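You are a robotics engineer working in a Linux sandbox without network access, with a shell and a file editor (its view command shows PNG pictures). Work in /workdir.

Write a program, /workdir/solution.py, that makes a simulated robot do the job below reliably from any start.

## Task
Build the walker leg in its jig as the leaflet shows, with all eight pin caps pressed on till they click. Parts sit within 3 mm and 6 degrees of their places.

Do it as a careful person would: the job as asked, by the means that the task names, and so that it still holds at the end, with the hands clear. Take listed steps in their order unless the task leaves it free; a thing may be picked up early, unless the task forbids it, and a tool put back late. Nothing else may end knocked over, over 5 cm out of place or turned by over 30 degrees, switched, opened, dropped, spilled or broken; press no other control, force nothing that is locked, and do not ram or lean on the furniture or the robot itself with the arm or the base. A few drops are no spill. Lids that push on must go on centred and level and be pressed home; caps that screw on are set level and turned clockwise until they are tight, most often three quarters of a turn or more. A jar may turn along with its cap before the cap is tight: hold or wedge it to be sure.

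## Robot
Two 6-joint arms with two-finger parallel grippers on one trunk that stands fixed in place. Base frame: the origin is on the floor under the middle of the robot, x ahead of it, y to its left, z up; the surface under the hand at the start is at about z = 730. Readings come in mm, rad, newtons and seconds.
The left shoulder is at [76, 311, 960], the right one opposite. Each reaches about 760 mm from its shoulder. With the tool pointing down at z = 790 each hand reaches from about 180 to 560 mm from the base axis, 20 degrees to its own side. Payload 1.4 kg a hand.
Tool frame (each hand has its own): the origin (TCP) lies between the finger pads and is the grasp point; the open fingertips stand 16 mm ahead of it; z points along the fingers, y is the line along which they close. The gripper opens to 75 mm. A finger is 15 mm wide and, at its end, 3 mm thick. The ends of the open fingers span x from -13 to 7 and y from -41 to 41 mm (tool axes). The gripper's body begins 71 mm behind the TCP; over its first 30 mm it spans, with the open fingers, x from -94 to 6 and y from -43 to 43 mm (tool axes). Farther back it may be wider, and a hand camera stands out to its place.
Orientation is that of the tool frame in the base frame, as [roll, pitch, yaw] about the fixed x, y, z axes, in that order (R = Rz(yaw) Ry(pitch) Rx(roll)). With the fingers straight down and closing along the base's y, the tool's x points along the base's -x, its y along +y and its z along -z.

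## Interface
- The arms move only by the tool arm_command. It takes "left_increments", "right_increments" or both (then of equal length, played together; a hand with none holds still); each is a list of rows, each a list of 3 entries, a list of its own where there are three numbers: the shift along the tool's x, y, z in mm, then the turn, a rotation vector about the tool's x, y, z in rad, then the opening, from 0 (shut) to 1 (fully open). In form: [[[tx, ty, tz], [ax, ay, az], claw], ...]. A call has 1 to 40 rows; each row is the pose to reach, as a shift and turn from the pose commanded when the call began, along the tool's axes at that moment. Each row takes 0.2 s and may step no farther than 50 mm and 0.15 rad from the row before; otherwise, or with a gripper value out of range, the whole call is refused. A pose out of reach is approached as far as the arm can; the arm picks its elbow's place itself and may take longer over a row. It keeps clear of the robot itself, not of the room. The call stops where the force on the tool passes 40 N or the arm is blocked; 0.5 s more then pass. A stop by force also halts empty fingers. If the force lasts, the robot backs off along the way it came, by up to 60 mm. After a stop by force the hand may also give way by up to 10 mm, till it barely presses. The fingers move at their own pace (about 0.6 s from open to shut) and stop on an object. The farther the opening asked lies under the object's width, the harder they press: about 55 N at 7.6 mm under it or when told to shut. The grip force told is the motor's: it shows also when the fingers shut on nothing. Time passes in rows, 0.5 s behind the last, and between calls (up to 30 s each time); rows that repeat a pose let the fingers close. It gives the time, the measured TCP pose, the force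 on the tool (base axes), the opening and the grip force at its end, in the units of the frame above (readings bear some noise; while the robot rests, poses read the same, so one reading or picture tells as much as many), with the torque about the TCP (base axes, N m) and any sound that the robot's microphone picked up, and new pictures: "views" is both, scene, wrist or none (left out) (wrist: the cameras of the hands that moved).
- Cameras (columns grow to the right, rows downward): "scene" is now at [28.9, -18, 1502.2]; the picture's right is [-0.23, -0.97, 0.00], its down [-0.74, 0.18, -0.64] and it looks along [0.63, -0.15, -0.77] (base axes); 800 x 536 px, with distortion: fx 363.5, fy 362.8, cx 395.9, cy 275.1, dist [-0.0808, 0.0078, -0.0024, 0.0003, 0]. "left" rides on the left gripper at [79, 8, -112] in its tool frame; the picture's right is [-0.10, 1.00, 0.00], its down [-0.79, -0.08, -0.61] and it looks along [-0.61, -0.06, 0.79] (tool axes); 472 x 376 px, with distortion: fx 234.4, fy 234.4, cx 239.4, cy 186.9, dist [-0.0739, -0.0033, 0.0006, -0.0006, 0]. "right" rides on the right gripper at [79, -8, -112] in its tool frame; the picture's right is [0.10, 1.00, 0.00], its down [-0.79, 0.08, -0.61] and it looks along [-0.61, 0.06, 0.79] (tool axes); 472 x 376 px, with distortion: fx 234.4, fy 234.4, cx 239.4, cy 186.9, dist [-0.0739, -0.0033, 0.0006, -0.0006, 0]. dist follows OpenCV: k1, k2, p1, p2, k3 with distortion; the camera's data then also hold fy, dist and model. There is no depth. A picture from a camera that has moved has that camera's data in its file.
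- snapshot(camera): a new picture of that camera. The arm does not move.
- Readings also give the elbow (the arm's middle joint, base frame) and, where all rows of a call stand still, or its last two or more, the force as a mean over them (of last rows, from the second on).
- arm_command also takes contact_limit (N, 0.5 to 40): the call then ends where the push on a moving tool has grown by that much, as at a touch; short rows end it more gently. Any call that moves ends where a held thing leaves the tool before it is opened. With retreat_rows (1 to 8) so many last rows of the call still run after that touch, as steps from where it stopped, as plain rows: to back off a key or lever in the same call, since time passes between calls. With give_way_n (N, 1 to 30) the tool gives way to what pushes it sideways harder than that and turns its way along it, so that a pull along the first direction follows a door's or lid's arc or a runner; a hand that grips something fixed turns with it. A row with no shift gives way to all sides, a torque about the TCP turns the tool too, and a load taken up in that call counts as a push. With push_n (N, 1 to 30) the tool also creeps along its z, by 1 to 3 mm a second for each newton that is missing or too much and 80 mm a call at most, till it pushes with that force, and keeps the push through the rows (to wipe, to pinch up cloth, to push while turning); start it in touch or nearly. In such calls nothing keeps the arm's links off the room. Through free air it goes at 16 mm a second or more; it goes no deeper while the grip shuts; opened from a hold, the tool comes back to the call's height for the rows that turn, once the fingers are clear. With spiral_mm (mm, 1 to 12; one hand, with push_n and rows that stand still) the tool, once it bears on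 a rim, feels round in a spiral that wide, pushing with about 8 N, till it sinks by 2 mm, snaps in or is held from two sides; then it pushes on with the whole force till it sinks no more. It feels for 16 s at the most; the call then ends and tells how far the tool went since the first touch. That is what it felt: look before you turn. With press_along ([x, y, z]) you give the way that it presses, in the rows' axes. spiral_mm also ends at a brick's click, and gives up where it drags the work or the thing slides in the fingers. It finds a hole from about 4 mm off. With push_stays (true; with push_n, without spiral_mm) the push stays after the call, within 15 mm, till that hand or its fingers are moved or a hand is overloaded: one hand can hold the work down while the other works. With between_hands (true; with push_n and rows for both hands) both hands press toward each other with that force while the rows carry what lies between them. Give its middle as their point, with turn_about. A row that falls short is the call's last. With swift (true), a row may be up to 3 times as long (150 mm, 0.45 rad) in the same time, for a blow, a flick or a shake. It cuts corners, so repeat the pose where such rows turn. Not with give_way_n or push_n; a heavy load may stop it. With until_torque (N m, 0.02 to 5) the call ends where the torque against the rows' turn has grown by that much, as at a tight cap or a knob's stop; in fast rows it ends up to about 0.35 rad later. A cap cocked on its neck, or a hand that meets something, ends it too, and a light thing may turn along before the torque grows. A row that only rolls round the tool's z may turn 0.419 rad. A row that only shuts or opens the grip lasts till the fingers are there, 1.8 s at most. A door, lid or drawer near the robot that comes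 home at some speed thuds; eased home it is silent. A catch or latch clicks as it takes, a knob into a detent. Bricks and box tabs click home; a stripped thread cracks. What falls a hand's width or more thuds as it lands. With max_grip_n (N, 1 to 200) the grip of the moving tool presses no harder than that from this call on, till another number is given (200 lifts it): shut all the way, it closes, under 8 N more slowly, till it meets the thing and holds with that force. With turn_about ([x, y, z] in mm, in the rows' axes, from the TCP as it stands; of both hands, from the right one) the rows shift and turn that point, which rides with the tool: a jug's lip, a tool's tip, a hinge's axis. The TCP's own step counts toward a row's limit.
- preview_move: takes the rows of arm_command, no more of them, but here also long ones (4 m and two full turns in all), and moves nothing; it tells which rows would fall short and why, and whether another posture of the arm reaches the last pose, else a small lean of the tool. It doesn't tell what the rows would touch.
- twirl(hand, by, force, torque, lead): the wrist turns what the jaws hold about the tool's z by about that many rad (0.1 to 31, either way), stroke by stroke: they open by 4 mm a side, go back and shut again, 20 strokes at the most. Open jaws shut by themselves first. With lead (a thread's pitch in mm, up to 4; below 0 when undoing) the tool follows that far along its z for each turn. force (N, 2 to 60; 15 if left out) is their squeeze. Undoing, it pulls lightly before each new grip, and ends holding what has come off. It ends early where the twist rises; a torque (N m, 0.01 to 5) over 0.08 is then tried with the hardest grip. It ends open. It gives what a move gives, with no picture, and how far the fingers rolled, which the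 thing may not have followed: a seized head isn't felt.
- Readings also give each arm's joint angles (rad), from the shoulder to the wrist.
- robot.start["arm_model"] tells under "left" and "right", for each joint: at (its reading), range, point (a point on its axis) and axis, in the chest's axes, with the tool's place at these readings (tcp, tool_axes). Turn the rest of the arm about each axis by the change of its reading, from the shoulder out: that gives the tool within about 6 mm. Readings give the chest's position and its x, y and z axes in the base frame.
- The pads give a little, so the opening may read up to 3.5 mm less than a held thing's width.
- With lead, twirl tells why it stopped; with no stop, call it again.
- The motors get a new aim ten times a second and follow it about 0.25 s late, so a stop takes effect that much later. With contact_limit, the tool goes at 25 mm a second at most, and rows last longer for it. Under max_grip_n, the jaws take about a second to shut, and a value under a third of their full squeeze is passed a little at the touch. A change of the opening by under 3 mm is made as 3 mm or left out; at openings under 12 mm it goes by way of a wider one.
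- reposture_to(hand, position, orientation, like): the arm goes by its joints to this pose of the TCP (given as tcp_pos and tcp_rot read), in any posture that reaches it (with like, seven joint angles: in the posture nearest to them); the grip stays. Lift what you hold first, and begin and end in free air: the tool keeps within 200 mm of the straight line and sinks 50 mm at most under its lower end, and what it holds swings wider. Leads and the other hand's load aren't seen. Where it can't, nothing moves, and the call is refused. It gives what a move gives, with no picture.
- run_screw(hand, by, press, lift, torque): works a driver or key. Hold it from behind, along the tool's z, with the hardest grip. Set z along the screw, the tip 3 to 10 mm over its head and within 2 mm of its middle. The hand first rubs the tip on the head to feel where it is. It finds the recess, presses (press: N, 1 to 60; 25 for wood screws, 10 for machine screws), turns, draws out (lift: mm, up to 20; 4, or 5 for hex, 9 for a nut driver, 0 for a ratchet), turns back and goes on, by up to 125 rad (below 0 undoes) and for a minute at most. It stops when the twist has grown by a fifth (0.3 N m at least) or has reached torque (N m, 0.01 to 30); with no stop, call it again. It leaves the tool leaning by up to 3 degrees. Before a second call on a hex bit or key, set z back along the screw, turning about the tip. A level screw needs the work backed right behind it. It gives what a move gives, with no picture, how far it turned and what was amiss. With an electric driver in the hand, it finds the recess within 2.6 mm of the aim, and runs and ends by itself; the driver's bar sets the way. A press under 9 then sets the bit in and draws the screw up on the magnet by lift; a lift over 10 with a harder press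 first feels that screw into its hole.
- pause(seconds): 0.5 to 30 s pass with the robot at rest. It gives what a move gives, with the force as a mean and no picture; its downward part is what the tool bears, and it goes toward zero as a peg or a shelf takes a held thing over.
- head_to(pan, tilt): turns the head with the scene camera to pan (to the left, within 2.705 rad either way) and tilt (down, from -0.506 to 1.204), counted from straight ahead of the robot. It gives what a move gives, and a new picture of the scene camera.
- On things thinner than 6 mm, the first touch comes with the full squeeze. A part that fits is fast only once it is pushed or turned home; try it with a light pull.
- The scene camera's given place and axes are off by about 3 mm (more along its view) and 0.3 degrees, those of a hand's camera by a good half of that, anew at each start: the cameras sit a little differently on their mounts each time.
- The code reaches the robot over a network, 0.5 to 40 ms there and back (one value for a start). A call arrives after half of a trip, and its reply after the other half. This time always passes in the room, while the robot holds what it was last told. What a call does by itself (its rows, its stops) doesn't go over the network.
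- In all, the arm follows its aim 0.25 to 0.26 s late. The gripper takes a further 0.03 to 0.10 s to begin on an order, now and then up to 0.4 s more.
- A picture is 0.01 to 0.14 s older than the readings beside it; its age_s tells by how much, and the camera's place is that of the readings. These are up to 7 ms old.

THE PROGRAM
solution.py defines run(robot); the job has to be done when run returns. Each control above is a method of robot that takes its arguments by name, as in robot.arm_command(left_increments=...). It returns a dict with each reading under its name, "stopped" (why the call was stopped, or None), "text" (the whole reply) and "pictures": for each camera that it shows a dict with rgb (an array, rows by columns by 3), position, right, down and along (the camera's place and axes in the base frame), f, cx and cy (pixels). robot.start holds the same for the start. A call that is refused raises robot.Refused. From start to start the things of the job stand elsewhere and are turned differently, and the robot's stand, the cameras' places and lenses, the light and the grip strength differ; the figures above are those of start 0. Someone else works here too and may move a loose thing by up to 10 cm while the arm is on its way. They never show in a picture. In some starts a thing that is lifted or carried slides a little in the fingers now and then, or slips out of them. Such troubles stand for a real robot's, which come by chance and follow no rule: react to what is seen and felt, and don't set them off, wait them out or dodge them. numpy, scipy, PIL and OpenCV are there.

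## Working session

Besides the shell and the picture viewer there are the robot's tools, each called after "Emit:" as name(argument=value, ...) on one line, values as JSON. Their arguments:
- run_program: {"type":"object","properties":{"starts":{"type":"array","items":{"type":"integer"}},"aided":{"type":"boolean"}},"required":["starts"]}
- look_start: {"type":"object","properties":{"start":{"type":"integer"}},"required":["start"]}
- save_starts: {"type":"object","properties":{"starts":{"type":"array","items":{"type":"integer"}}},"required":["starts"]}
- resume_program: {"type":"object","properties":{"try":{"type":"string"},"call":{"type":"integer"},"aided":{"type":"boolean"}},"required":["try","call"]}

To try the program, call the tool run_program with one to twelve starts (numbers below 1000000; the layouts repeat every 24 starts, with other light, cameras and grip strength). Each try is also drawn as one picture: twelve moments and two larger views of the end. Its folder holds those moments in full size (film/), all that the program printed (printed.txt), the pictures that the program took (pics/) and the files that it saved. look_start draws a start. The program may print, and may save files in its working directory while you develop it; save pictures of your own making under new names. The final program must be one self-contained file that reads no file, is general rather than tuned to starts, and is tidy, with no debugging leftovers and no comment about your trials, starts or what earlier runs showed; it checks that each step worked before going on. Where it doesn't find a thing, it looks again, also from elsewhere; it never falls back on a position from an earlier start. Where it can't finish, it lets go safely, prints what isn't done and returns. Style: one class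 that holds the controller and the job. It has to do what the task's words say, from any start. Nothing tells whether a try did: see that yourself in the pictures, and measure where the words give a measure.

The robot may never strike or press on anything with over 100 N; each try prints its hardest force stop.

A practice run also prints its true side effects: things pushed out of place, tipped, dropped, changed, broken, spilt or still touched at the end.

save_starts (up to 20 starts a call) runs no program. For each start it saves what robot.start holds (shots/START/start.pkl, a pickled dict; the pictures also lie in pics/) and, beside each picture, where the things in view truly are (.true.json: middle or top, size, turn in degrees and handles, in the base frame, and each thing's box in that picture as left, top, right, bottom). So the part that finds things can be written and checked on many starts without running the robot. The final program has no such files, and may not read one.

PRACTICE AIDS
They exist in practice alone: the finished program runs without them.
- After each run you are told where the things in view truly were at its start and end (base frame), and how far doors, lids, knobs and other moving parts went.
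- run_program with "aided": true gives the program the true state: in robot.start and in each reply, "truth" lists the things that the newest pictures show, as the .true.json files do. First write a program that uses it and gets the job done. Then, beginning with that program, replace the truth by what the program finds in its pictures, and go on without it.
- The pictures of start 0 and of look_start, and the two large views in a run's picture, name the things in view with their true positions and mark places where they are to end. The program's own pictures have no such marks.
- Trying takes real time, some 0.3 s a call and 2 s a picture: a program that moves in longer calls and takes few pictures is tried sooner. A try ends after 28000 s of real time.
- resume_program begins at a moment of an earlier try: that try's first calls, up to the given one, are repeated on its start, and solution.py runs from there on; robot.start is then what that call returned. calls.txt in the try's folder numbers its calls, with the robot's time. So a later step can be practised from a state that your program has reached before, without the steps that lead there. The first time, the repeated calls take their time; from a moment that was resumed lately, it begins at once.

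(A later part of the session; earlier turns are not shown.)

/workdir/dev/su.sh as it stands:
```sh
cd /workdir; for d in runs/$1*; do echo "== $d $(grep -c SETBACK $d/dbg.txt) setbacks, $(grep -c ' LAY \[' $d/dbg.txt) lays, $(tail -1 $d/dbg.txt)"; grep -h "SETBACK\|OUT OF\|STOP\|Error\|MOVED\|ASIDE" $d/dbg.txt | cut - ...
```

Emit:
run_program(starts=[86,93,80,95,74,92,91,81,79,94,89,90])

```text
start 86: the program ran to its end; ended at 938 s after 527 calls; force stops 0; side effects: none; picture: runs/034_start86/film.png
truly, at the start (base frame, mm): leg jig middle [349.0, -21.0, 751.0], turned 89.0 degrees; hip block middle [395.0, 277.0, 758.0], turned 123.0 degrees; knee block middle [474.0, -45.0, 758.0], turned -155.0 degrees; foot block middle [479.0, 60.0, 758.0], turned -9.0 degrees; foot sole middle [549.0, -337.0, 750.0], turned -13.0 degrees; thigh link middle [445.0, 205.0, 746.0], turned 0.0 degrees; thigh link middle [548.0, 325.0, 741.0], turned 154.0 degrees; shin link middle [273.0, 220.0, 746.0], turned -112.0 degrees; shin link middle [604.0, -46.0, 734.0], turned 96.0 degrees; pin cap middle [492.0, -333.0, 748.0], turned -3.0 degrees; pin cap middle [441.0, -237.0, 748.0], turned 46.0 degrees; pin cap middle [600.0, -176.0, 736.0], turned -168.0 degrees; pin cap middle [532.0, -255.0, 748.0], turned -178.0 degrees; pin cap middle [603.0, -241.0, 736.0], turned -172.0 degrees; pin cap middle [417.0, -205.0, 748.0], turned 110.0 degrees; pin cap middle [425.0, -282.0, 748.0], turned 35.0 degrees
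truly, at the end (base frame, mm): leg jig middle [349.0, -21.0, 751.0], turned 89.0 degrees; hip block middle [358.0, -124.0, 771.0], turned 89.0 degrees; knee block middle [334.0, -25.0, 771.0], turned 89.0 degrees; foot block middle [350.0, 85.0, 771.0], turned 89.0 degrees; foot sole middle [349.0, 105.0, 763.0], turned 89.0 degrees; thigh link middle [329.0, -75.0, 775.0], turned -71.0 degrees; thigh link middle [363.0, -75.0, 775.0], turned 109.0 degrees; shin link middle [365.0, 33.0, 775.0], turned -108.0 degrees; shin link middle [331.0, 33.0, 775.0], turned -108.0 degrees; pin cap middle [341.0, -110.0, 785.0], turned -59.0 degrees; pin cap middle [351.0, -10.0, 785.0], turned 135.0 degrees; pin cap middle [345.0, 76.0, 785.0], turned 129.0 degrees; pin cap middle [316.0, -39.0, 785.0], turned -149.0 degrees; pin cap middle [375.0, -111.0, 785.0], turned -82.0 degrees; pin cap middle [317.0, -9.0, 785.0], turned 127.0 degrees; pin cap middle [350.0, -40.0, 785.0], turned 113.0 degrees
Setback: the shin did not go in.
Setback: the cap did not go in.
Setback: the cap did not go in.
The leg is built and all eight caps clicked.

start 93: the program ran to its end; ended at 847 s after 500 calls; force stops 0; side effects: none; picture: runs/034_start93/film.png
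truly, at the start (base frame, mm): leg jig middle [442.0, 8.0, 751.0], turned -90.0 degrees; hip block middle [605.0, 212.0, 758.0], turned 31.0 degrees; knee block middle [631.0, 344.0, 758.0], turned -68.0 degrees; foot block middle [584.0, 119.0, 758.0], turned -86.0 degrees; foot sole middle [581.0, -132.0, 750.0], turned -152.0 degrees; thigh link middle [417.0, 341.0, 746.0], turned 109.0 degrees; thigh link middle [478.0, 226.0, 746.0], turned -74.0 degrees; shin link middle [308.0, 262.0, 737.0], turned -91.0 degrees; shin link middle [648.0, -76.0, 742.0], turned -101.0 degrees; pin cap middle [542.0, -310.0, 748.0], turned 56.0 degrees; pin cap middle [608.0, -207.0, 748.0], turned -116.0 degrees; pin cap middle [530.0, -75.0, 748.0], turned 48.0 degrees; pin cap middle [444.0, -360.0, 736.0], turned -95.0 degrees; pin cap middle [559.0, -274.0, 748.0], turned 41.0 degrees; pin cap middle [525.0, -17.0, 748.0], turned 141.0 degrees; pin cap middle [578.0, -317.0, 748.0], turned 66.0 degrees
truly, at the end (base frame, mm): leg jig middle [442.0, 8.0, 751.0], turned -90.0 degrees; hip block middle [431.0, 111.0, 771.0], turned -90.0 degrees; knee block middle [457.0, 12.0, 771.0], turned -90.0 degrees; foot block middle [444.0, -98.0, 771.0], turned -90.0 degrees; foot sole middle [444.0, -118.0, 763.0], turned -90.0 degrees; thigh link middle [461.0, 62.0, 775.0], turned 110.0 degrees; thigh link middle [427.0, 62.0, 775.0], turned -70.0 degrees; shin link middle [461.0, -46.0, 775.0], turned 73.0 degrees; shin link middle [427.0, -46.0, 775.0], turned -107.0 degrees; pin cap middle [440.0, -3.0, 785.0], turned -72.0 degrees; pin cap middle [474.0, 27.0, 785.0], turned 38.0 degrees; pin cap middle [414.0, 97.0, 785.0], turned -74.0 degrees; pin cap middle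 [414.0, -89.0, 785.0], turned 116.0 degrees; pin cap middle [474.0, -3.0, 785.0], turned -76.0 degrees; pin cap middle [448.0, 97.0, 785.0], turned -174.0 degrees; pin cap middle [448.0, -89.0, 785.0], turned 96.0 degrees
Setback: the shin did not go in.
The leg is built and all eight caps clicked.

start 80: the program ran to its end; ended at 901 s after 493 calls; force stops 0; side effects: none; picture: runs/034_start80/film.png
truly, at the start (base frame, mm): leg jig middle [342.0, 58.0, 751.0], turned -90.0 degrees; hip block middle [517.0, 187.0, 758.0], turned -154.0 degrees; knee block middle [473.0, 429.0, 754.0], turned -156.0 degrees; foot block middle [333.0, 401.0, 758.0], turned -83.0 degrees; foot sole middle [228.0, 92.0, 750.0], turned 77.0 degrees; thigh link middle [416.0, 320.0, 746.0], turned 84.0 degrees; thigh link middle [538.0, 72.0, 746.0], turned -85.0 degrees; shin link middle [285.0, 271.0, 746.0], turned -150.0 degrees; shin link middle [561.0, -136.0, 734.0], turned -89.0 degrees; pin cap middle [248.0, 162.0, 748.0], turned 171.0 degrees; pin cap middle [422.0, -286.0, 748.0], turned 99.0 degrees; pin cap middle [502.0, -71.0, 748.0], turned -76.0 degrees; pin cap middle [259.0, -284.0, 748.0], turned 157.0 degrees; pin cap middle [230.0, -143.0, 748.0], turned 36.0 degrees; pin cap middle [224.0, -88.0, 748.0], turned 167.0 degrees; pin cap middle [248.0, 43.0, 748.0], turned -12.0 degrees
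truly, at the end (base frame, mm): leg jig middle [342.0, 58.0, 751.0], turned -90.0 degrees; hip block middle [331.0, 160.0, 771.0], turned -90.0 degrees; knee block middle [357.0, 62.0, 771.0], turned -89.0 degrees; foot block middle [343.0, -48.0, 771.0], turned -91.0 degrees; foot sole middle [344.0, -68.0, 763.0], turned -91.0 degrees; thigh link middle [327.0, 111.0, 775.0], turned 110.0 degrees; thigh link middle [361.0, 112.0, 775.0], turned -69.0 degrees; shin link middle [361.0, 4.0, 775.0], turned 73.0 degrees; shin link middle [327.0, 4.0, 775.0], turned 73.0 degrees; pin cap middle [314.0, 147.0, 785.0], turned 116.0 degrees; pin cap middle [374.0, 47.0, 785.0], turned -125.0 degrees; pin cap middle [340.0, 77.0, 785.0], turned -57.0 degrees; pin cap middle [340.0, 47.0, 785.0], turned -108.0 degrees; pin cap middle [374.0, 77.0, 785.0], turned 131.0 degrees; pin cap middle [348.0, -39.0, 785.0], turned -156.0 degrees; pin cap middle [348.0, 147.0, 785.0], turned -80.0 degrees
Setback: the sole did not go in.
Setback: the cap is not where it was.
The leg is built and all eight caps clicked.

start 95: the program ran to its end; ended at 764 s after 454 calls; force stops 0; side effects: none; picture: runs/034_start95/film.png
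truly, at the start (base frame, mm): leg jig middle [392.0, 8.0, 751.0], turned -90.0 degrees; hip block middle [468.0, 206.0, 758.0], turned 104.0 degrees; knee block middle [599.0, 343.0, 756.0], turned 67.0 degrees; foot block middle [441.0, 303.0, 758.0], turned 180.0 degrees; foot sole middle [272.0, -37.0, 750.0], turned 139.0 degrees; thigh link middle [303.0, 198.0, 746.0], turned 161.0 degrees; thigh link middle [594.0, 4.0, 744.0], turned 112.0 degrees; shin link middle [297.0, 261.0, 746.0], turned 174.0 degrees; shin link middle [549.0, -127.0, 746.0], turned -5.0 degrees; pin cap middle [279.0, -289.0, 748.0], turned 112.0 degrees; pin cap middle [514.0, 43.0, 748.0], turned 177.0 degrees; pin cap middle [578.0, -230.0, 748.0], turned -102.0 degrees; pin cap middle [369.0, -327.0, 748.0], turned -17.0 degrees; pin cap middle [413.0, -251.0, 748.0], turned 58.0 degrees; pin cap middle [463.0, -180.0, 748.0], turned -36.0 degrees; pin cap middle [274.0, -257.0, 748.0], turned -132.0 degrees
truly, at the end (base frame, mm): leg jig middle [392.0, 8.0, 751.0], turned -90.0 degrees; hip block middle [381.0, 111.0, 771.0], turned -90.0 degrees; knee block middle [407.0, 12.0, 771.0], turned 90.0 degrees; foot block middle [394.0, -98.0, 771.0], turned -91.0 degrees; foot sole middle [394.0, -118.0, 763.0], turned -90.0 degrees; thigh link middle [378.0, 62.0, 775.0], turned 110.0 degrees; thigh link middle [411.0, 62.0, 775.0], turned -70.0 degrees; shin link middle [377.0, -46.0, 775.0], turned 73.0 degrees; shin link middle [411.0, -46.0, 775.0], turned 73.0 degrees; pin cap middle [364.0, -89.0, 785.0], turned 21.0 degrees; pin cap middle [398.0, 97.0, 785.0], turned 76.0 degrees; pin cap middle [398.0, -90.0, 785.0], turned -66.0 degrees; pin cap middle [424.0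, 27.0, 785.0], turned 134.0 degrees; pin cap middle [390.0, -3.0, 785.0], turned -14.0 degrees; pin cap middle [390.0, 27.0, 785.0], turned -93.0 degrees; pin cap middle [424.0, -3.0, 785.0], turned -58.0 degrees
The leg is built and all eight caps clicked.

start 74: the program ran to its end; ended at 1042 s after 599 calls; force stops 0; side effects: none; picture: runs/034_start74/film.png
truly, at the start (base frame, mm): leg jig middle [492.0, -42.0, 751.0], turned -90.0 degrees; hip block middle [701.0, 57.0, 755.0], turned 175.0 degrees; knee block middle [668.0, 288.0, 758.0], turned 135.0 degrees; foot block middle [359.0, 55.0, 754.0], turned 180.0 degrees; foot sole middle [633.0, -182.0, 750.0], turned 162.0 degrees; thigh link middle [541.0, 191.0, 746.0], turned 68.0 degrees; thigh link middle [423.0, 304.0, 746.0], turned 177.0 degrees; shin link middle [431.0, 263.0, 746.0], turned 10.0 degrees; shin link middle [693.0, -304.0, 745.0], turned -143.0 degrees; pin cap middle [424.0, -319.0, 748.0], turned -166.0 degrees; pin cap middle [545.0, -299.0, 748.0], turned 69.0 degrees; pin cap middle [376.0, -73.0, 748.0], turned -139.0 degrees; pin cap middle [374.0, -166.0, 748.0], turned 53.0 degrees; pin cap middle [377.0, -408.0, 736.0], turned 112.0 degrees; pin cap middle [575.0, -363.0, 748.0], turned 142.0 degrees; pin cap middle [466.0, -274.0, 748.0], turned 58.0 degrees
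truly, at the end (base frame, mm): leg jig middle [492.0, -42.0, 751.0], turned -90.0 degrees; hip block middle [481.0, 61.0, 771.0], turned -90.0 degrees; knee block middle [508.0, -38.0, 771.0], turned 90.0 degrees; foot block middle [494.0, -148.0, 771.0], turned -90.0 degrees; foot sole middle [494.0, -168.0, 763.0], turned -91.0 degrees; thigh link middle [511.0, 12.0, 775.0], turned 111.0 degrees; thigh link middle [477.0, 12.0, 775.0], turned 111.0 degrees; shin link middle [478.0, -96.0, 775.0], turned 73.0 degrees; shin link middle [512.0, -96.0, 775.0], turned -107.0 degrees; pin cap middle [525.0, -53.0, 785.0], turned -147.0 degrees; pin cap middle [464.0, -139.0, 785.0], turned 25.0 degrees; pin cap middle [498.0, 47.0, 785.0], turned -120.0 degrees; pin cap middle [464.0, 47.0, 785.0], turned 82.0 degrees; pin cap middle [490.0, -23.0, 785.0], turned 171.0 degrees; pin cap middle [491.0, -53.0, 785.0], turned 39.0 degrees; pin cap middle [498.0, -139.0, 785.0], turned 178.0 degrees
Setback: the sole does not sit right.
Setback: the thigh did not go in.
Setback: the thigh did not go in.
Setback: the thigh did not go in.
Setback: the cap is not in the fingers as it should be.
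The leg is built and all eight caps clicked.

start 92: the program ran to its end; ended at 976 s after 575 calls; force stops 0; side effects: none; picture: runs/034_start92/film.png
truly, at the start (base frame, mm): leg jig middle [492.0, -42.0, 751.0], turned -90.0 degrees; hip block middle [512.0, 178.0, 758.0], turned -17.0 degrees; knee block middle [617.0, 127.0, 758.0], turned -10.0 degrees; foot block middle [713.0, 274.0, 752.0], turned -12.0 degrees; foot sole middle [598.0, -84.0, 750.0], turned 22.0 degrees; thigh link middle [397.0, 225.0, 746.0], turned -28.0 degrees; thigh link middle [529.0, 253.0, 746.0], turned -172.0 degrees; shin link middle [353.0, 110.0, 737.0], turned 84.0 degrees; shin link middle [386.0, -41.0, 746.0], turned 85.0 degrees; pin cap middle [462.0, -386.0, 748.0], turned -179.0 degrees; pin cap middle [472.0, -281.0, 748.0], turned -35.0 degrees; pin cap middle [668.0, -310.0, 748.0], turned -4.0 degrees; pin cap middle [370.0, -406.0, 736.0], turned -29.0 degrees; pin cap middle [626.0, -177.0, 748.0], turned 122.0 degrees; pin cap middle [608.0, -225.0, 748.0], turned 12.0 degrees; pin cap middle [371.0, -192.0, 748.0], turned 125.0 degrees
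truly, at the end (base frame, mm): leg jig middle [492.0, -42.0, 751.0], turned -90.0 degrees; hip block middle [482.0, 61.0, 771.0], turned -90.0 degrees; knee block middle [507.0, -38.0, 771.0], turned -91.0 degrees; foot block middle [493.0, -148.0, 771.0], turned -90.0 degrees; foot sole middle [494.0, -168.0, 763.0], turned -89.0 degrees; thigh link middle [511.0, 12.0, 775.0], turned -70.0 degrees; thigh link middle [478.0, 12.0, 775.0], turned 110.0 degrees; shin link middle [477.0, -95.0, 775.0], turned 73.0 degrees; shin link middle [511.0, -96.0, 775.0], turned 73.0 degrees; pin cap middle [524.0, -53.0, 785.0], turned 105.0 degrees; pin cap middle [490.0, -53.0, 785.0], turned -151.0 degrees; pin cap middle [490.0, -23.0, 785.0], turned 14.0 degrees; pin cap middle [465.0, 47.0, 785.0], turned 30.0 degrees; pin cap middle [499.0, 47.0, 785.0], turned 124.0 degrees; pin cap middle [524.0, -23.0, 785.0], turned -178.0 degrees; pin cap middle [498.0, -139.0, 785.0], turned -145.0 degrees
Setback: the thigh did not go in.
Setback: the cap did not go in.
Setback: the cap did not go in.
Setback: the cap did not go in.
The leg is built and all eight caps clicked.

start 91: the program ran to its end; ended at 862 s after 492 calls; force stops 0; side effects: none; picture: runs/034_start91/film.png
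truly, at the start (base frame, mm): leg jig middle [442.0, -42.0, 751.0], turned -90.0 degrees; hip block middle [616.0, 305.0, 758.0], turned -19.0 degrees; knee block middle [554.0, -38.0, 758.0], turned -117.0 degrees; foot block middle [653.0, 14.0, 753.0], turned -176.0 degrees; foot sole middle [548.0, 74.0, 750.0], turned 25.0 degrees; thigh link middle [333.0, 225.0, 746.0], turned -176.0 degrees; thigh link middle [464.0, 166.0, 746.0], turned 15.0 degrees; shin link middle [413.0, 304.0, 746.0], turned -75.0 degrees; shin link middle [315.0, -177.0, 744.0], turned 107.0 degrees; pin cap middle [340.0, -51.0, 748.0], turned -16.0 degrees; pin cap middle [317.0, -399.0, 736.0], turned -28.0 degrees; pin cap middle [600.0, -312.0, 748.0], turned -20.0 degrees; pin cap middle [596.0, -350.0, 748.0], turned 84.0 degrees; pin cap middle [519.0, -243.0, 748.0], turned 91.0 degrees; pin cap middle [331.0, -17.0, 748.0], turned -39.0 degrees; pin cap middle [378.0, -346.0, 748.0], turned 106.0 degrees
truly, at the end (base frame, mm): leg jig middle [442.0, -42.0, 751.0], turned -90.0 degrees; hip block middle [432.0, 61.0, 771.0], turned -90.0 degrees; knee block middle [457.0, -38.0, 771.0], turned -90.0 degrees; foot block middle [444.0, -148.0, 771.0], turned -90.0 degrees; foot sole middle [444.0, -168.0, 763.0], turned -90.0 degrees; thigh link middle [461.0, 12.0, 775.0], turned 110.0 degrees; thigh link middle [428.0, 12.0, 775.0], turned -70.0 degrees; shin link middle [428.0, -95.0, 775.0], turned 73.0 degrees; shin link middle [461.0, -96.0, 775.0], turned -107.0 degrees; pin cap middle [449.0, -139.0, 785.0], turned -90.0 degrees; pin cap middle [441.0, -23.0, 785.0], turned 63.0 degrees; pin cap middle [449.0, 47.0, 785.0], turned -28.0 degrees; pin cap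 middle [415.0, -138.0, 785.0], turned 18.0 degrees; pin cap middle [415.0, 47.0, 785.0], turned 67.0 degrees; pin cap middle [474.0, -53.0, 785.0], turned 142.0 degrees; pin cap middle [475.0, -23.0, 785.0], turned -49.0 degrees
Setback: the cap is not where it was.
The leg is built and all eight caps clicked.

start 81: the program ran to its end; ended at 853 s after 488 calls; force stops 0; side effects: none; picture: runs/034_start81/film.png
truly, at the start (base frame, mm): leg jig middle [392.0, -92.0, 751.0], turned -90.0 degrees; hip block middle [584.0, -135.0, 758.0], turned 137.0 degrees; knee block middle [602.0, 204.0, 755.0], turned -124.0 degrees; foot block middle [534.0, 19.0, 758.0], turned -86.0 degrees; foot sole middle [604.0, -230.0, 739.0], turned 4.0 degrees; thigh link middle [334.0, 200.0, 746.0], turned 172.0 degrees; thigh link middle [453.0, 145.0, 746.0], turned 112.0 degrees; shin link middle [283.0, 9.0, 746.0], turned 83.0 degrees; shin link middle [530.0, -46.0, 746.0], turned 23.0 degrees; pin cap middle [275.0, -277.0, 748.0], turned 43.0 degrees; pin cap middle [351.0, -436.0, 748.0], turned -141.0 degrees; pin cap middle [358.0, -360.0, 748.0], turned 86.0 degrees; pin cap middle [527.0, -374.0, 748.0], turned 142.0 degrees; pin cap middle [398.0, -373.0, 748.0], turned -15.0 degrees; pin cap middle [452.0, -362.0, 748.0], turned 94.0 degrees; pin cap middle [496.0, -112.0, 748.0], turned -64.0 degrees
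truly, at the end (base frame, mm): leg jig middle [392.0, -92.0, 751.0], turned -90.0 degrees; hip block middle [381.0, 10.0, 771.0], turned -90.0 degrees; knee block middle [407.0, -88.0, 771.0], turned -91.0 degrees; foot block middle [393.0, -198.0, 771.0], turned -90.0 degrees; foot sole middle [394.0, -218.0, 763.0], turned -90.0 degrees; thigh link middle [411.0, -38.0, 775.0], turned 111.0 degrees; thigh link middle [377.0, -38.0, 775.0], turned 111.0 degrees; shin link middle [377.0, -146.0, 775.0], turned 73.0 degrees; shin link middle [411.0, -146.0, 775.0], turned 73.0 degrees; pin cap middle [390.0, -103.0, 785.0], turned -48.0 degrees; pin cap middle [364.0, -3.0, 785.0], turned 148.0 degrees; pin cap middle [424.0, -103.0, 785.0], turned 8.0 degrees; pin cap middle [390.0, -73.0, 785.0], turned 40.0 degrees; pin cap middle [398.0, -3.0, 785.0], turned -86.0 degrees; pin cap middle [424.0, -73.0, 785.0], turned 5.0 degrees; pin cap middle [398.0, -189.0, 785.0], turned -156.0 degrees
The leg is built and all eight caps clicked.

start 79: the program ran to its end; ended at 871 s after 494 calls; force stops 0; side effects: none; picture: runs/034_start79/film.png
truly, at the start (base frame, mm): leg jig middle [392.0, -42.0, 751.0], turned -90.0 degrees; hip block middle [564.0, 325.0, 755.0], turned 31.0 degrees; knee block middle [424.0, 320.0, 756.0], turned 40.0 degrees; foot block middle [545.0, 52.0, 758.0], turned -56.0 degrees; foot sole middle [255.0, -67.0, 738.0], turned 87.0 degrees; thigh link middle [361.0, 193.0, 746.0], turned -172.0 degrees; thigh link middle [273.0, 55.0, 746.0], turned -144.0 degrees; shin link middle [256.0, 258.0, 740.0], turned -102.0 degrees; shin link middle [517.0, -309.0, 746.0], turned -80.0 degrees; pin cap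 middle [532.0, -115.0, 748.0], turned -48.0 degrees; pin cap middle [403.0, -380.0, 748.0], turned 34.0 degrees; pin cap middle [548.0, -187.0, 748.0], turned -117.0 degrees; pin cap middle [281.0, -312.0, 748.0], turned 87.0 degrees; pin cap middle [454.0, -281.0, 748.0], turned 77.0 degrees; pin cap middle [342.0, -354.0, 748.0], turned 17.0 degrees; pin cap middle [600.0, -132.0, 736.0], turned -11.0 degrees
truly, at the end (base frame, mm): leg jig middle [392.0, -42.0, 751.0], turned -90.0 degrees; hip block middle [381.0, 61.0, 771.0], turned -91.0 degrees; knee block middle [407.0, -38.0, 771.0], turned 90.0 degrees; foot block middle [394.0, -148.0, 771.0], turned -90.0 degrees; foot sole middle [394.0, -168.0, 763.0], turned -90.0 degrees; thigh link middle [411.0, 12.0, 775.0], turned 110.0 degrees; thigh link middle [377.0, 12.0, 775.0], turned 110.0 degrees; shin link middle [377.0, -96.0, 775.0], turned -106.0 degrees; shin link middle [411.0, -96.0, 775.0], turned 74.0 degrees; pin cap middle [398.0, -139.0, 785.0], turned -149.0 degrees; pin cap middle [364.0, 47.0, 785.0], turned -37.0 degrees; pin cap middle [390.0, -53.0, 785.0], turned 156.0 degrees; pin cap middle [424.0, -23.0, 785.0], turned -4.0 degrees; pin cap middle [398.0, 47.0, 785.0], turned 15.0 degrees; pin cap middle [390.0, -23.0, 785.0], turned -54.0 degrees; pin cap middle [364.0, -139.0, 785.0], turned -72.0 degrees
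The leg is built and all eight caps clicked.

start 94: the program ran to its end; ended at 799 s after 474 calls; force stops 0; side effects: none; picture: runs/034_start94/film.png
truly, at the start (base frame, mm): leg jig middle [256.0, -134.0, 751.0], turned 93.0 degrees; hip block middle [500.0, 227.0, 754.0], turned -152.0 degrees; knee block middle [516.0, 60.0, 758.0], turned -62.0 degrees; foot block middle [487.0, -100.0, 758.0], turned 52.0 degrees; foot sole middle [483.0, -340.0, 750.0], turned 5.0 degrees; thigh link middle [279.0, 73.0, 746.0], turned -17.0 degrees; thigh link middle [377.0, -123.0, 746.0], turned 102.0 degrees; shin link middle [407.0, 89.0, 746.0], turned 67.0 degrees; shin link middle [426.0, -465.0, 746.0], turned 174.0 degrees; pin cap middle [354.0, -510.0, 736.0], turned 158.0 degrees; pin cap middle [525.0, -360.0, 748.0], turned -26.0 degrees; pin cap middle [478.0, -223.0, 748.0], turned 59.0 degrees; pin cap middle [576.0, -206.0, 737.0], turned -116.0 degrees; pin cap middle [517.0, -325.0, 748.0], turned 0.0 degrees; pin cap middle [392.0, -365.0, 748.0], turned -121.0 degrees; pin cap middle [486.0, -268.0, 748.0], turned 164.0 degrees
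truly, at the end (base frame, mm): leg jig middle [256.0, -134.0, 751.0], turned 93.0 degrees; hip block middle [272.0, -235.0, 771.0], turned 93.0 degrees; knee block middle [241.0, -138.0, 771.0], turned 93.0 degrees; foot block middle [248.0, -27.0, 771.0], turned 93.0 degrees; foot sole middle [246.0, -8.0, 763.0], turned 93.0 degrees; thigh link middle [240.0, -188.0, 775.0], turned -66.0 degrees; thigh link middle [273.0, -187.0, 775.0], turned 114.0 degrees; shin link middle [233.0, -80.0, 775.0], turned -103.0 degrees; shin link middle [267.0, -79.0, 775.0], turned -104.0 degrees; pin cap middle [288.0, -221.0, 785.0], turned -5.0 degrees; pin cap middle [259.0, -152.0, 785.0], turned -169.0 degrees; pin cap middle [244.0, -37.0, 785.0], turned 139.0 degrees; pin cap middle [225.0, -154.0, 785.0], turned 99.0 degrees; pin cap middle [223.0, -124.0, 785.0], turned -102.0 degrees; pin cap middle [254.0, -223.0, 785.0], turned 171.0 degrees; pin cap middle [257.0, -122.0, 785.0], turned -100.0 degrees
The leg is built and all eight caps clicked.

start 89: the program ran to its end; ended at 896 s after 517 calls; force stops 0; side effects: none; picture: runs/034_start89/film.png
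truly, at the start (base frame, mm): leg jig middle [442.0, 58.0, 751.0], turned -90.0 degrees; hip block middle [619.0, 428.0, 753.0], turned 87.0 degrees; knee block middle [479.0, 327.0, 758.0], turned -100.0 degrees; foot block middle [584.0, 169.0, 758.0], turned -86.0 degrees; foot sole middle [624.0, 91.0, 750.0], turned -18.0 degrees; thigh link middle [314.0, 42.0, 744.0], turned -55.0 degrees; thigh link middle [358.0, 398.0, 746.0], turned 62.0 degrees; shin link middle [391.0, 244.0, 746.0], turned -17.0 degrees; shin link middle [616.0, -166.0, 746.0], turned -115.0 degrees; pin cap middle [586.0, -268.0, 748.0], turned 151.0 degrees; pin cap middle [655.0, -46.0, 736.0], turned -111.0 degrees; pin cap middle [533.0, -93.0, 748.0], turned -143.0 degrees; pin cap middle [479.0, -133.0, 748.0], turned -66.0 degrees; pin cap middle [555.0, -23.0, 748.0], turned 153.0 degrees; pin cap middle [549.0, 36.0, 748.0], turned -178.0 degrees; pin cap middle [311.0, -205.0, 736.0], turned 52.0 degrees
truly, at the end (base frame, mm): leg jig middle [442.0, 58.0, 751.0], turned -90.0 degrees; hip block middle [431.0, 161.0, 771.0], turned -90.0 degrees; knee block middle [457.0, 62.0, 771.0], turned 90.0 degrees; foot block middle [444.0, -48.0, 771.0], turned -90.0 degrees; foot sole middle [444.0, -68.0, 763.0], turned -90.0 degrees; thigh link middle [461.0, 112.0, 775.0], turned -69.0 degrees; thigh link middle [427.0, 112.0, 775.0], turned -69.0 degrees; shin link middle [427.0, 4.0, 775.0], turned 73.0 degrees; shin link middle [461.0, 4.0, 775.0], turned -107.0 degrees; pin cap middle [474.0, 77.0, 785.0], turned 154.0 degrees; pin cap middle [449.0, -39.0, 785.0], turned 67.0 degrees; pin cap middle [415.0, -39.0, 785.0], turned -35.0 degrees; pin cap middle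 [440.0, 47.0, 785.0], turned -51.0 degrees; pin cap middle [474.0, 47.0, 785.0], turned 125.0 degrees; pin cap middle [448.0, 147.0, 785.0], turned -42.0 degrees; pin cap middle [440.0, 77.0, 785.0], turned -22.0 degrees
Setback: the cap did not go in.
Setback: the cap did not go in.
Setback: the cap did not go in.
The leg is built and all eight caps clicked.

start 90: the program ran to its end; ended at 823 s after 486 calls; force stops 0; side effects: none; picture: runs/034_start90/film.png
truly, at the start (base frame, mm): leg jig middle [442.0, -42.0, 751.0], turned -90.0 degrees; hip block middle [474.0, 320.0, 756.0], turned 156.0 degrees; knee block middle [569.0, 294.0, 758.0], turned 77.0 degrees; foot block middle [614.0, 75.0, 758.0], turned -19.0 degrees; foot sole middle [638.0, -56.0, 750.0], turned 148.0 degrees; thigh link middle [346.0, 25.0, 746.0], turned -101.0 degrees; thigh link middle [341.0, 225.0, 746.0], turned -171.0 degrees; shin link middle [433.0, 203.0, 746.0], turned -85.0 degrees; shin link middle [602.0, -353.0, 746.0], turned -5.0 degrees; pin cap middle [506.0, -300.0, 748.0], turned -36.0 degrees; pin cap middle [335.0, -361.0, 748.0], turned 117.0 degrees; pin cap middle [321.0, -231.0, 748.0], turned 175.0 degrees; pin cap middle [412.0, -361.0, 748.0], turned 151.0 degrees; pin cap middle [359.0, -282.0, 748.0], turned 166.0 degrees; pin cap middle [573.0, -135.0, 748.0], turned 107.0 degrees; pin cap middle [488.0, -229.0, 748.0], turned 62.0 degrees
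truly, at the end (base frame, mm): leg jig middle [442.0, -42.0, 751.0], turned -90.0 degrees; hip block middle [431.0, 61.0, 771.0], turned -90.0 degrees; knee block middle [458.0, -38.0, 771.0], turned 90.0 degrees; foot block middle [444.0, -148.0, 771.0], turned -90.0 degrees; foot sole middle [444.0, -167.0, 763.0], turned -90.0 degrees; thigh link middle [428.0, 12.0, 775.0], turned 111.0 degrees; thigh link middle [461.0, 12.0, 775.0], turned 111.0 degrees; shin link middle [428.0, -96.0, 775.0], turned 73.0 degrees; shin link middle [461.0, -95.0, 775.0], turned 73.0 degrees; pin cap middle [441.0, -53.0, 785.0], turned -137.0 degrees; pin cap middle [414.0, -138.0, 785.0], turned 14.0 degrees; pin cap middle [475.0, -53.0, 785.0], turned 37.0 degrees; pin cap middle [448.0, -139.0, 785.0], turned 49.0 degrees; pin cap middle [475.0, -23.0, 785.0], turned -149.0 degrees; pin cap middle [414.0, 47.0, 785.0], turned 84.0 degrees; pin cap middle [441.0, -23.0, 785.0], turned 150.0 degrees
Setback: the cap is not where it was.
Setback: the cap did not go in.
The leg is built and all eight caps clicked.
```

```bash
cd /workdir && ls && cat strip.sh && wc -l src/* && bash dev/su.sh 034 6 200 | head -80
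```

```text
build.sh
crop.py
dev
final_v1.py
mont.py
pics
runs
shots
show_truth.py
solution.py
src
src_old_ctx3
src_old_ctx4
src_old_ctx6
src_old_ctx7
src_old_ctx8
src_old_ctx9
start0
strip.sh
tab.py
#!/bin/bash
cd /workdir; cat src/[0-9]*.py | grep -v 'self\.log(\|# DEBUG' > solution.py; python3 -c "import ast;ast.parse(open('solution.py').read())"
   234 src/10_geo.py
    99 src/20_shapes.py
   203 src/30_vision.py
   228 src/40_plan.py
   308 src/45_survey.py
    40 src/55_entry.py
   175 src/60_arms.py
   336 src/70_seeing.py
   195 src/80_planning.py
   375 src/90_steps.py
  2193 total
== runs/034_start74 5 setbacks, 4 lays, 599 END filled 16 cpu 115 
157 SETBACK the sole does not sit right 
235 SETBACK the thigh did not go in 
245 SETBACK the thigh did not go in 
255 SETBACK the thigh did not go in 
565 SETBACK the cap is not in the fingers as it should be 
== runs/034_start79 0 setbacks, 2 lays, 494 END filled 16 cpu 124 
== runs/034_start80 2 setbacks, 1 lays, 493 END filled 16 cpu 130 
171 SETBACK the sole did not go in 
348 SETBACK the cap is not where it was 
== runs/034_start81 0 setbacks, 2 lays, 488 END filled 16 cpu 120 
== runs/034_start86 3 setbacks, 2 lays, 527 END filled 16 cpu 95 
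215 SETBACK the shin did not go in 
333 SETBACK the cap did not go in 
343 SETBACK the cap did not go in 
== runs/034_start89 3 setbacks, 2 lays, 517 END filled 16 cpu 90 
289 SETBACK the cap did not go in 
299 SETBACK the cap did not go in 
376 SETBACK the cap did not go in 
== runs/034_start90 2 setbacks, 1 lays, 486 END filled 16 cpu 80 
337 SETBACK the cap is not where it was 
406 SETBACK the cap did not go in 
== runs/034_start91 1 setbacks, 2 lays, 492 END filled 16 cpu 114 
391 SETBACK the cap is not where it was 
== runs/034_start92 4 setbacks, 5 lays, 575 END filled 16 cpu 131 
202 SETBACK the thigh did not go in 
402 SETBACK the cap did not go in 
412 SETBACK the cap did not go in 
513 SETBACK the cap did not go in 
== runs/034_start93 1 setbacks, 2 lays, 500 END filled 16 cpu 89 
281 SETBACK the shin did not go in 
== runs/034_start94 0 setbacks, 1 lays, 474 END filled 16 cpu 70 
== runs/034_start95 0 setbacks, 1 lays, 454 END filled 16 cpu 67 
```

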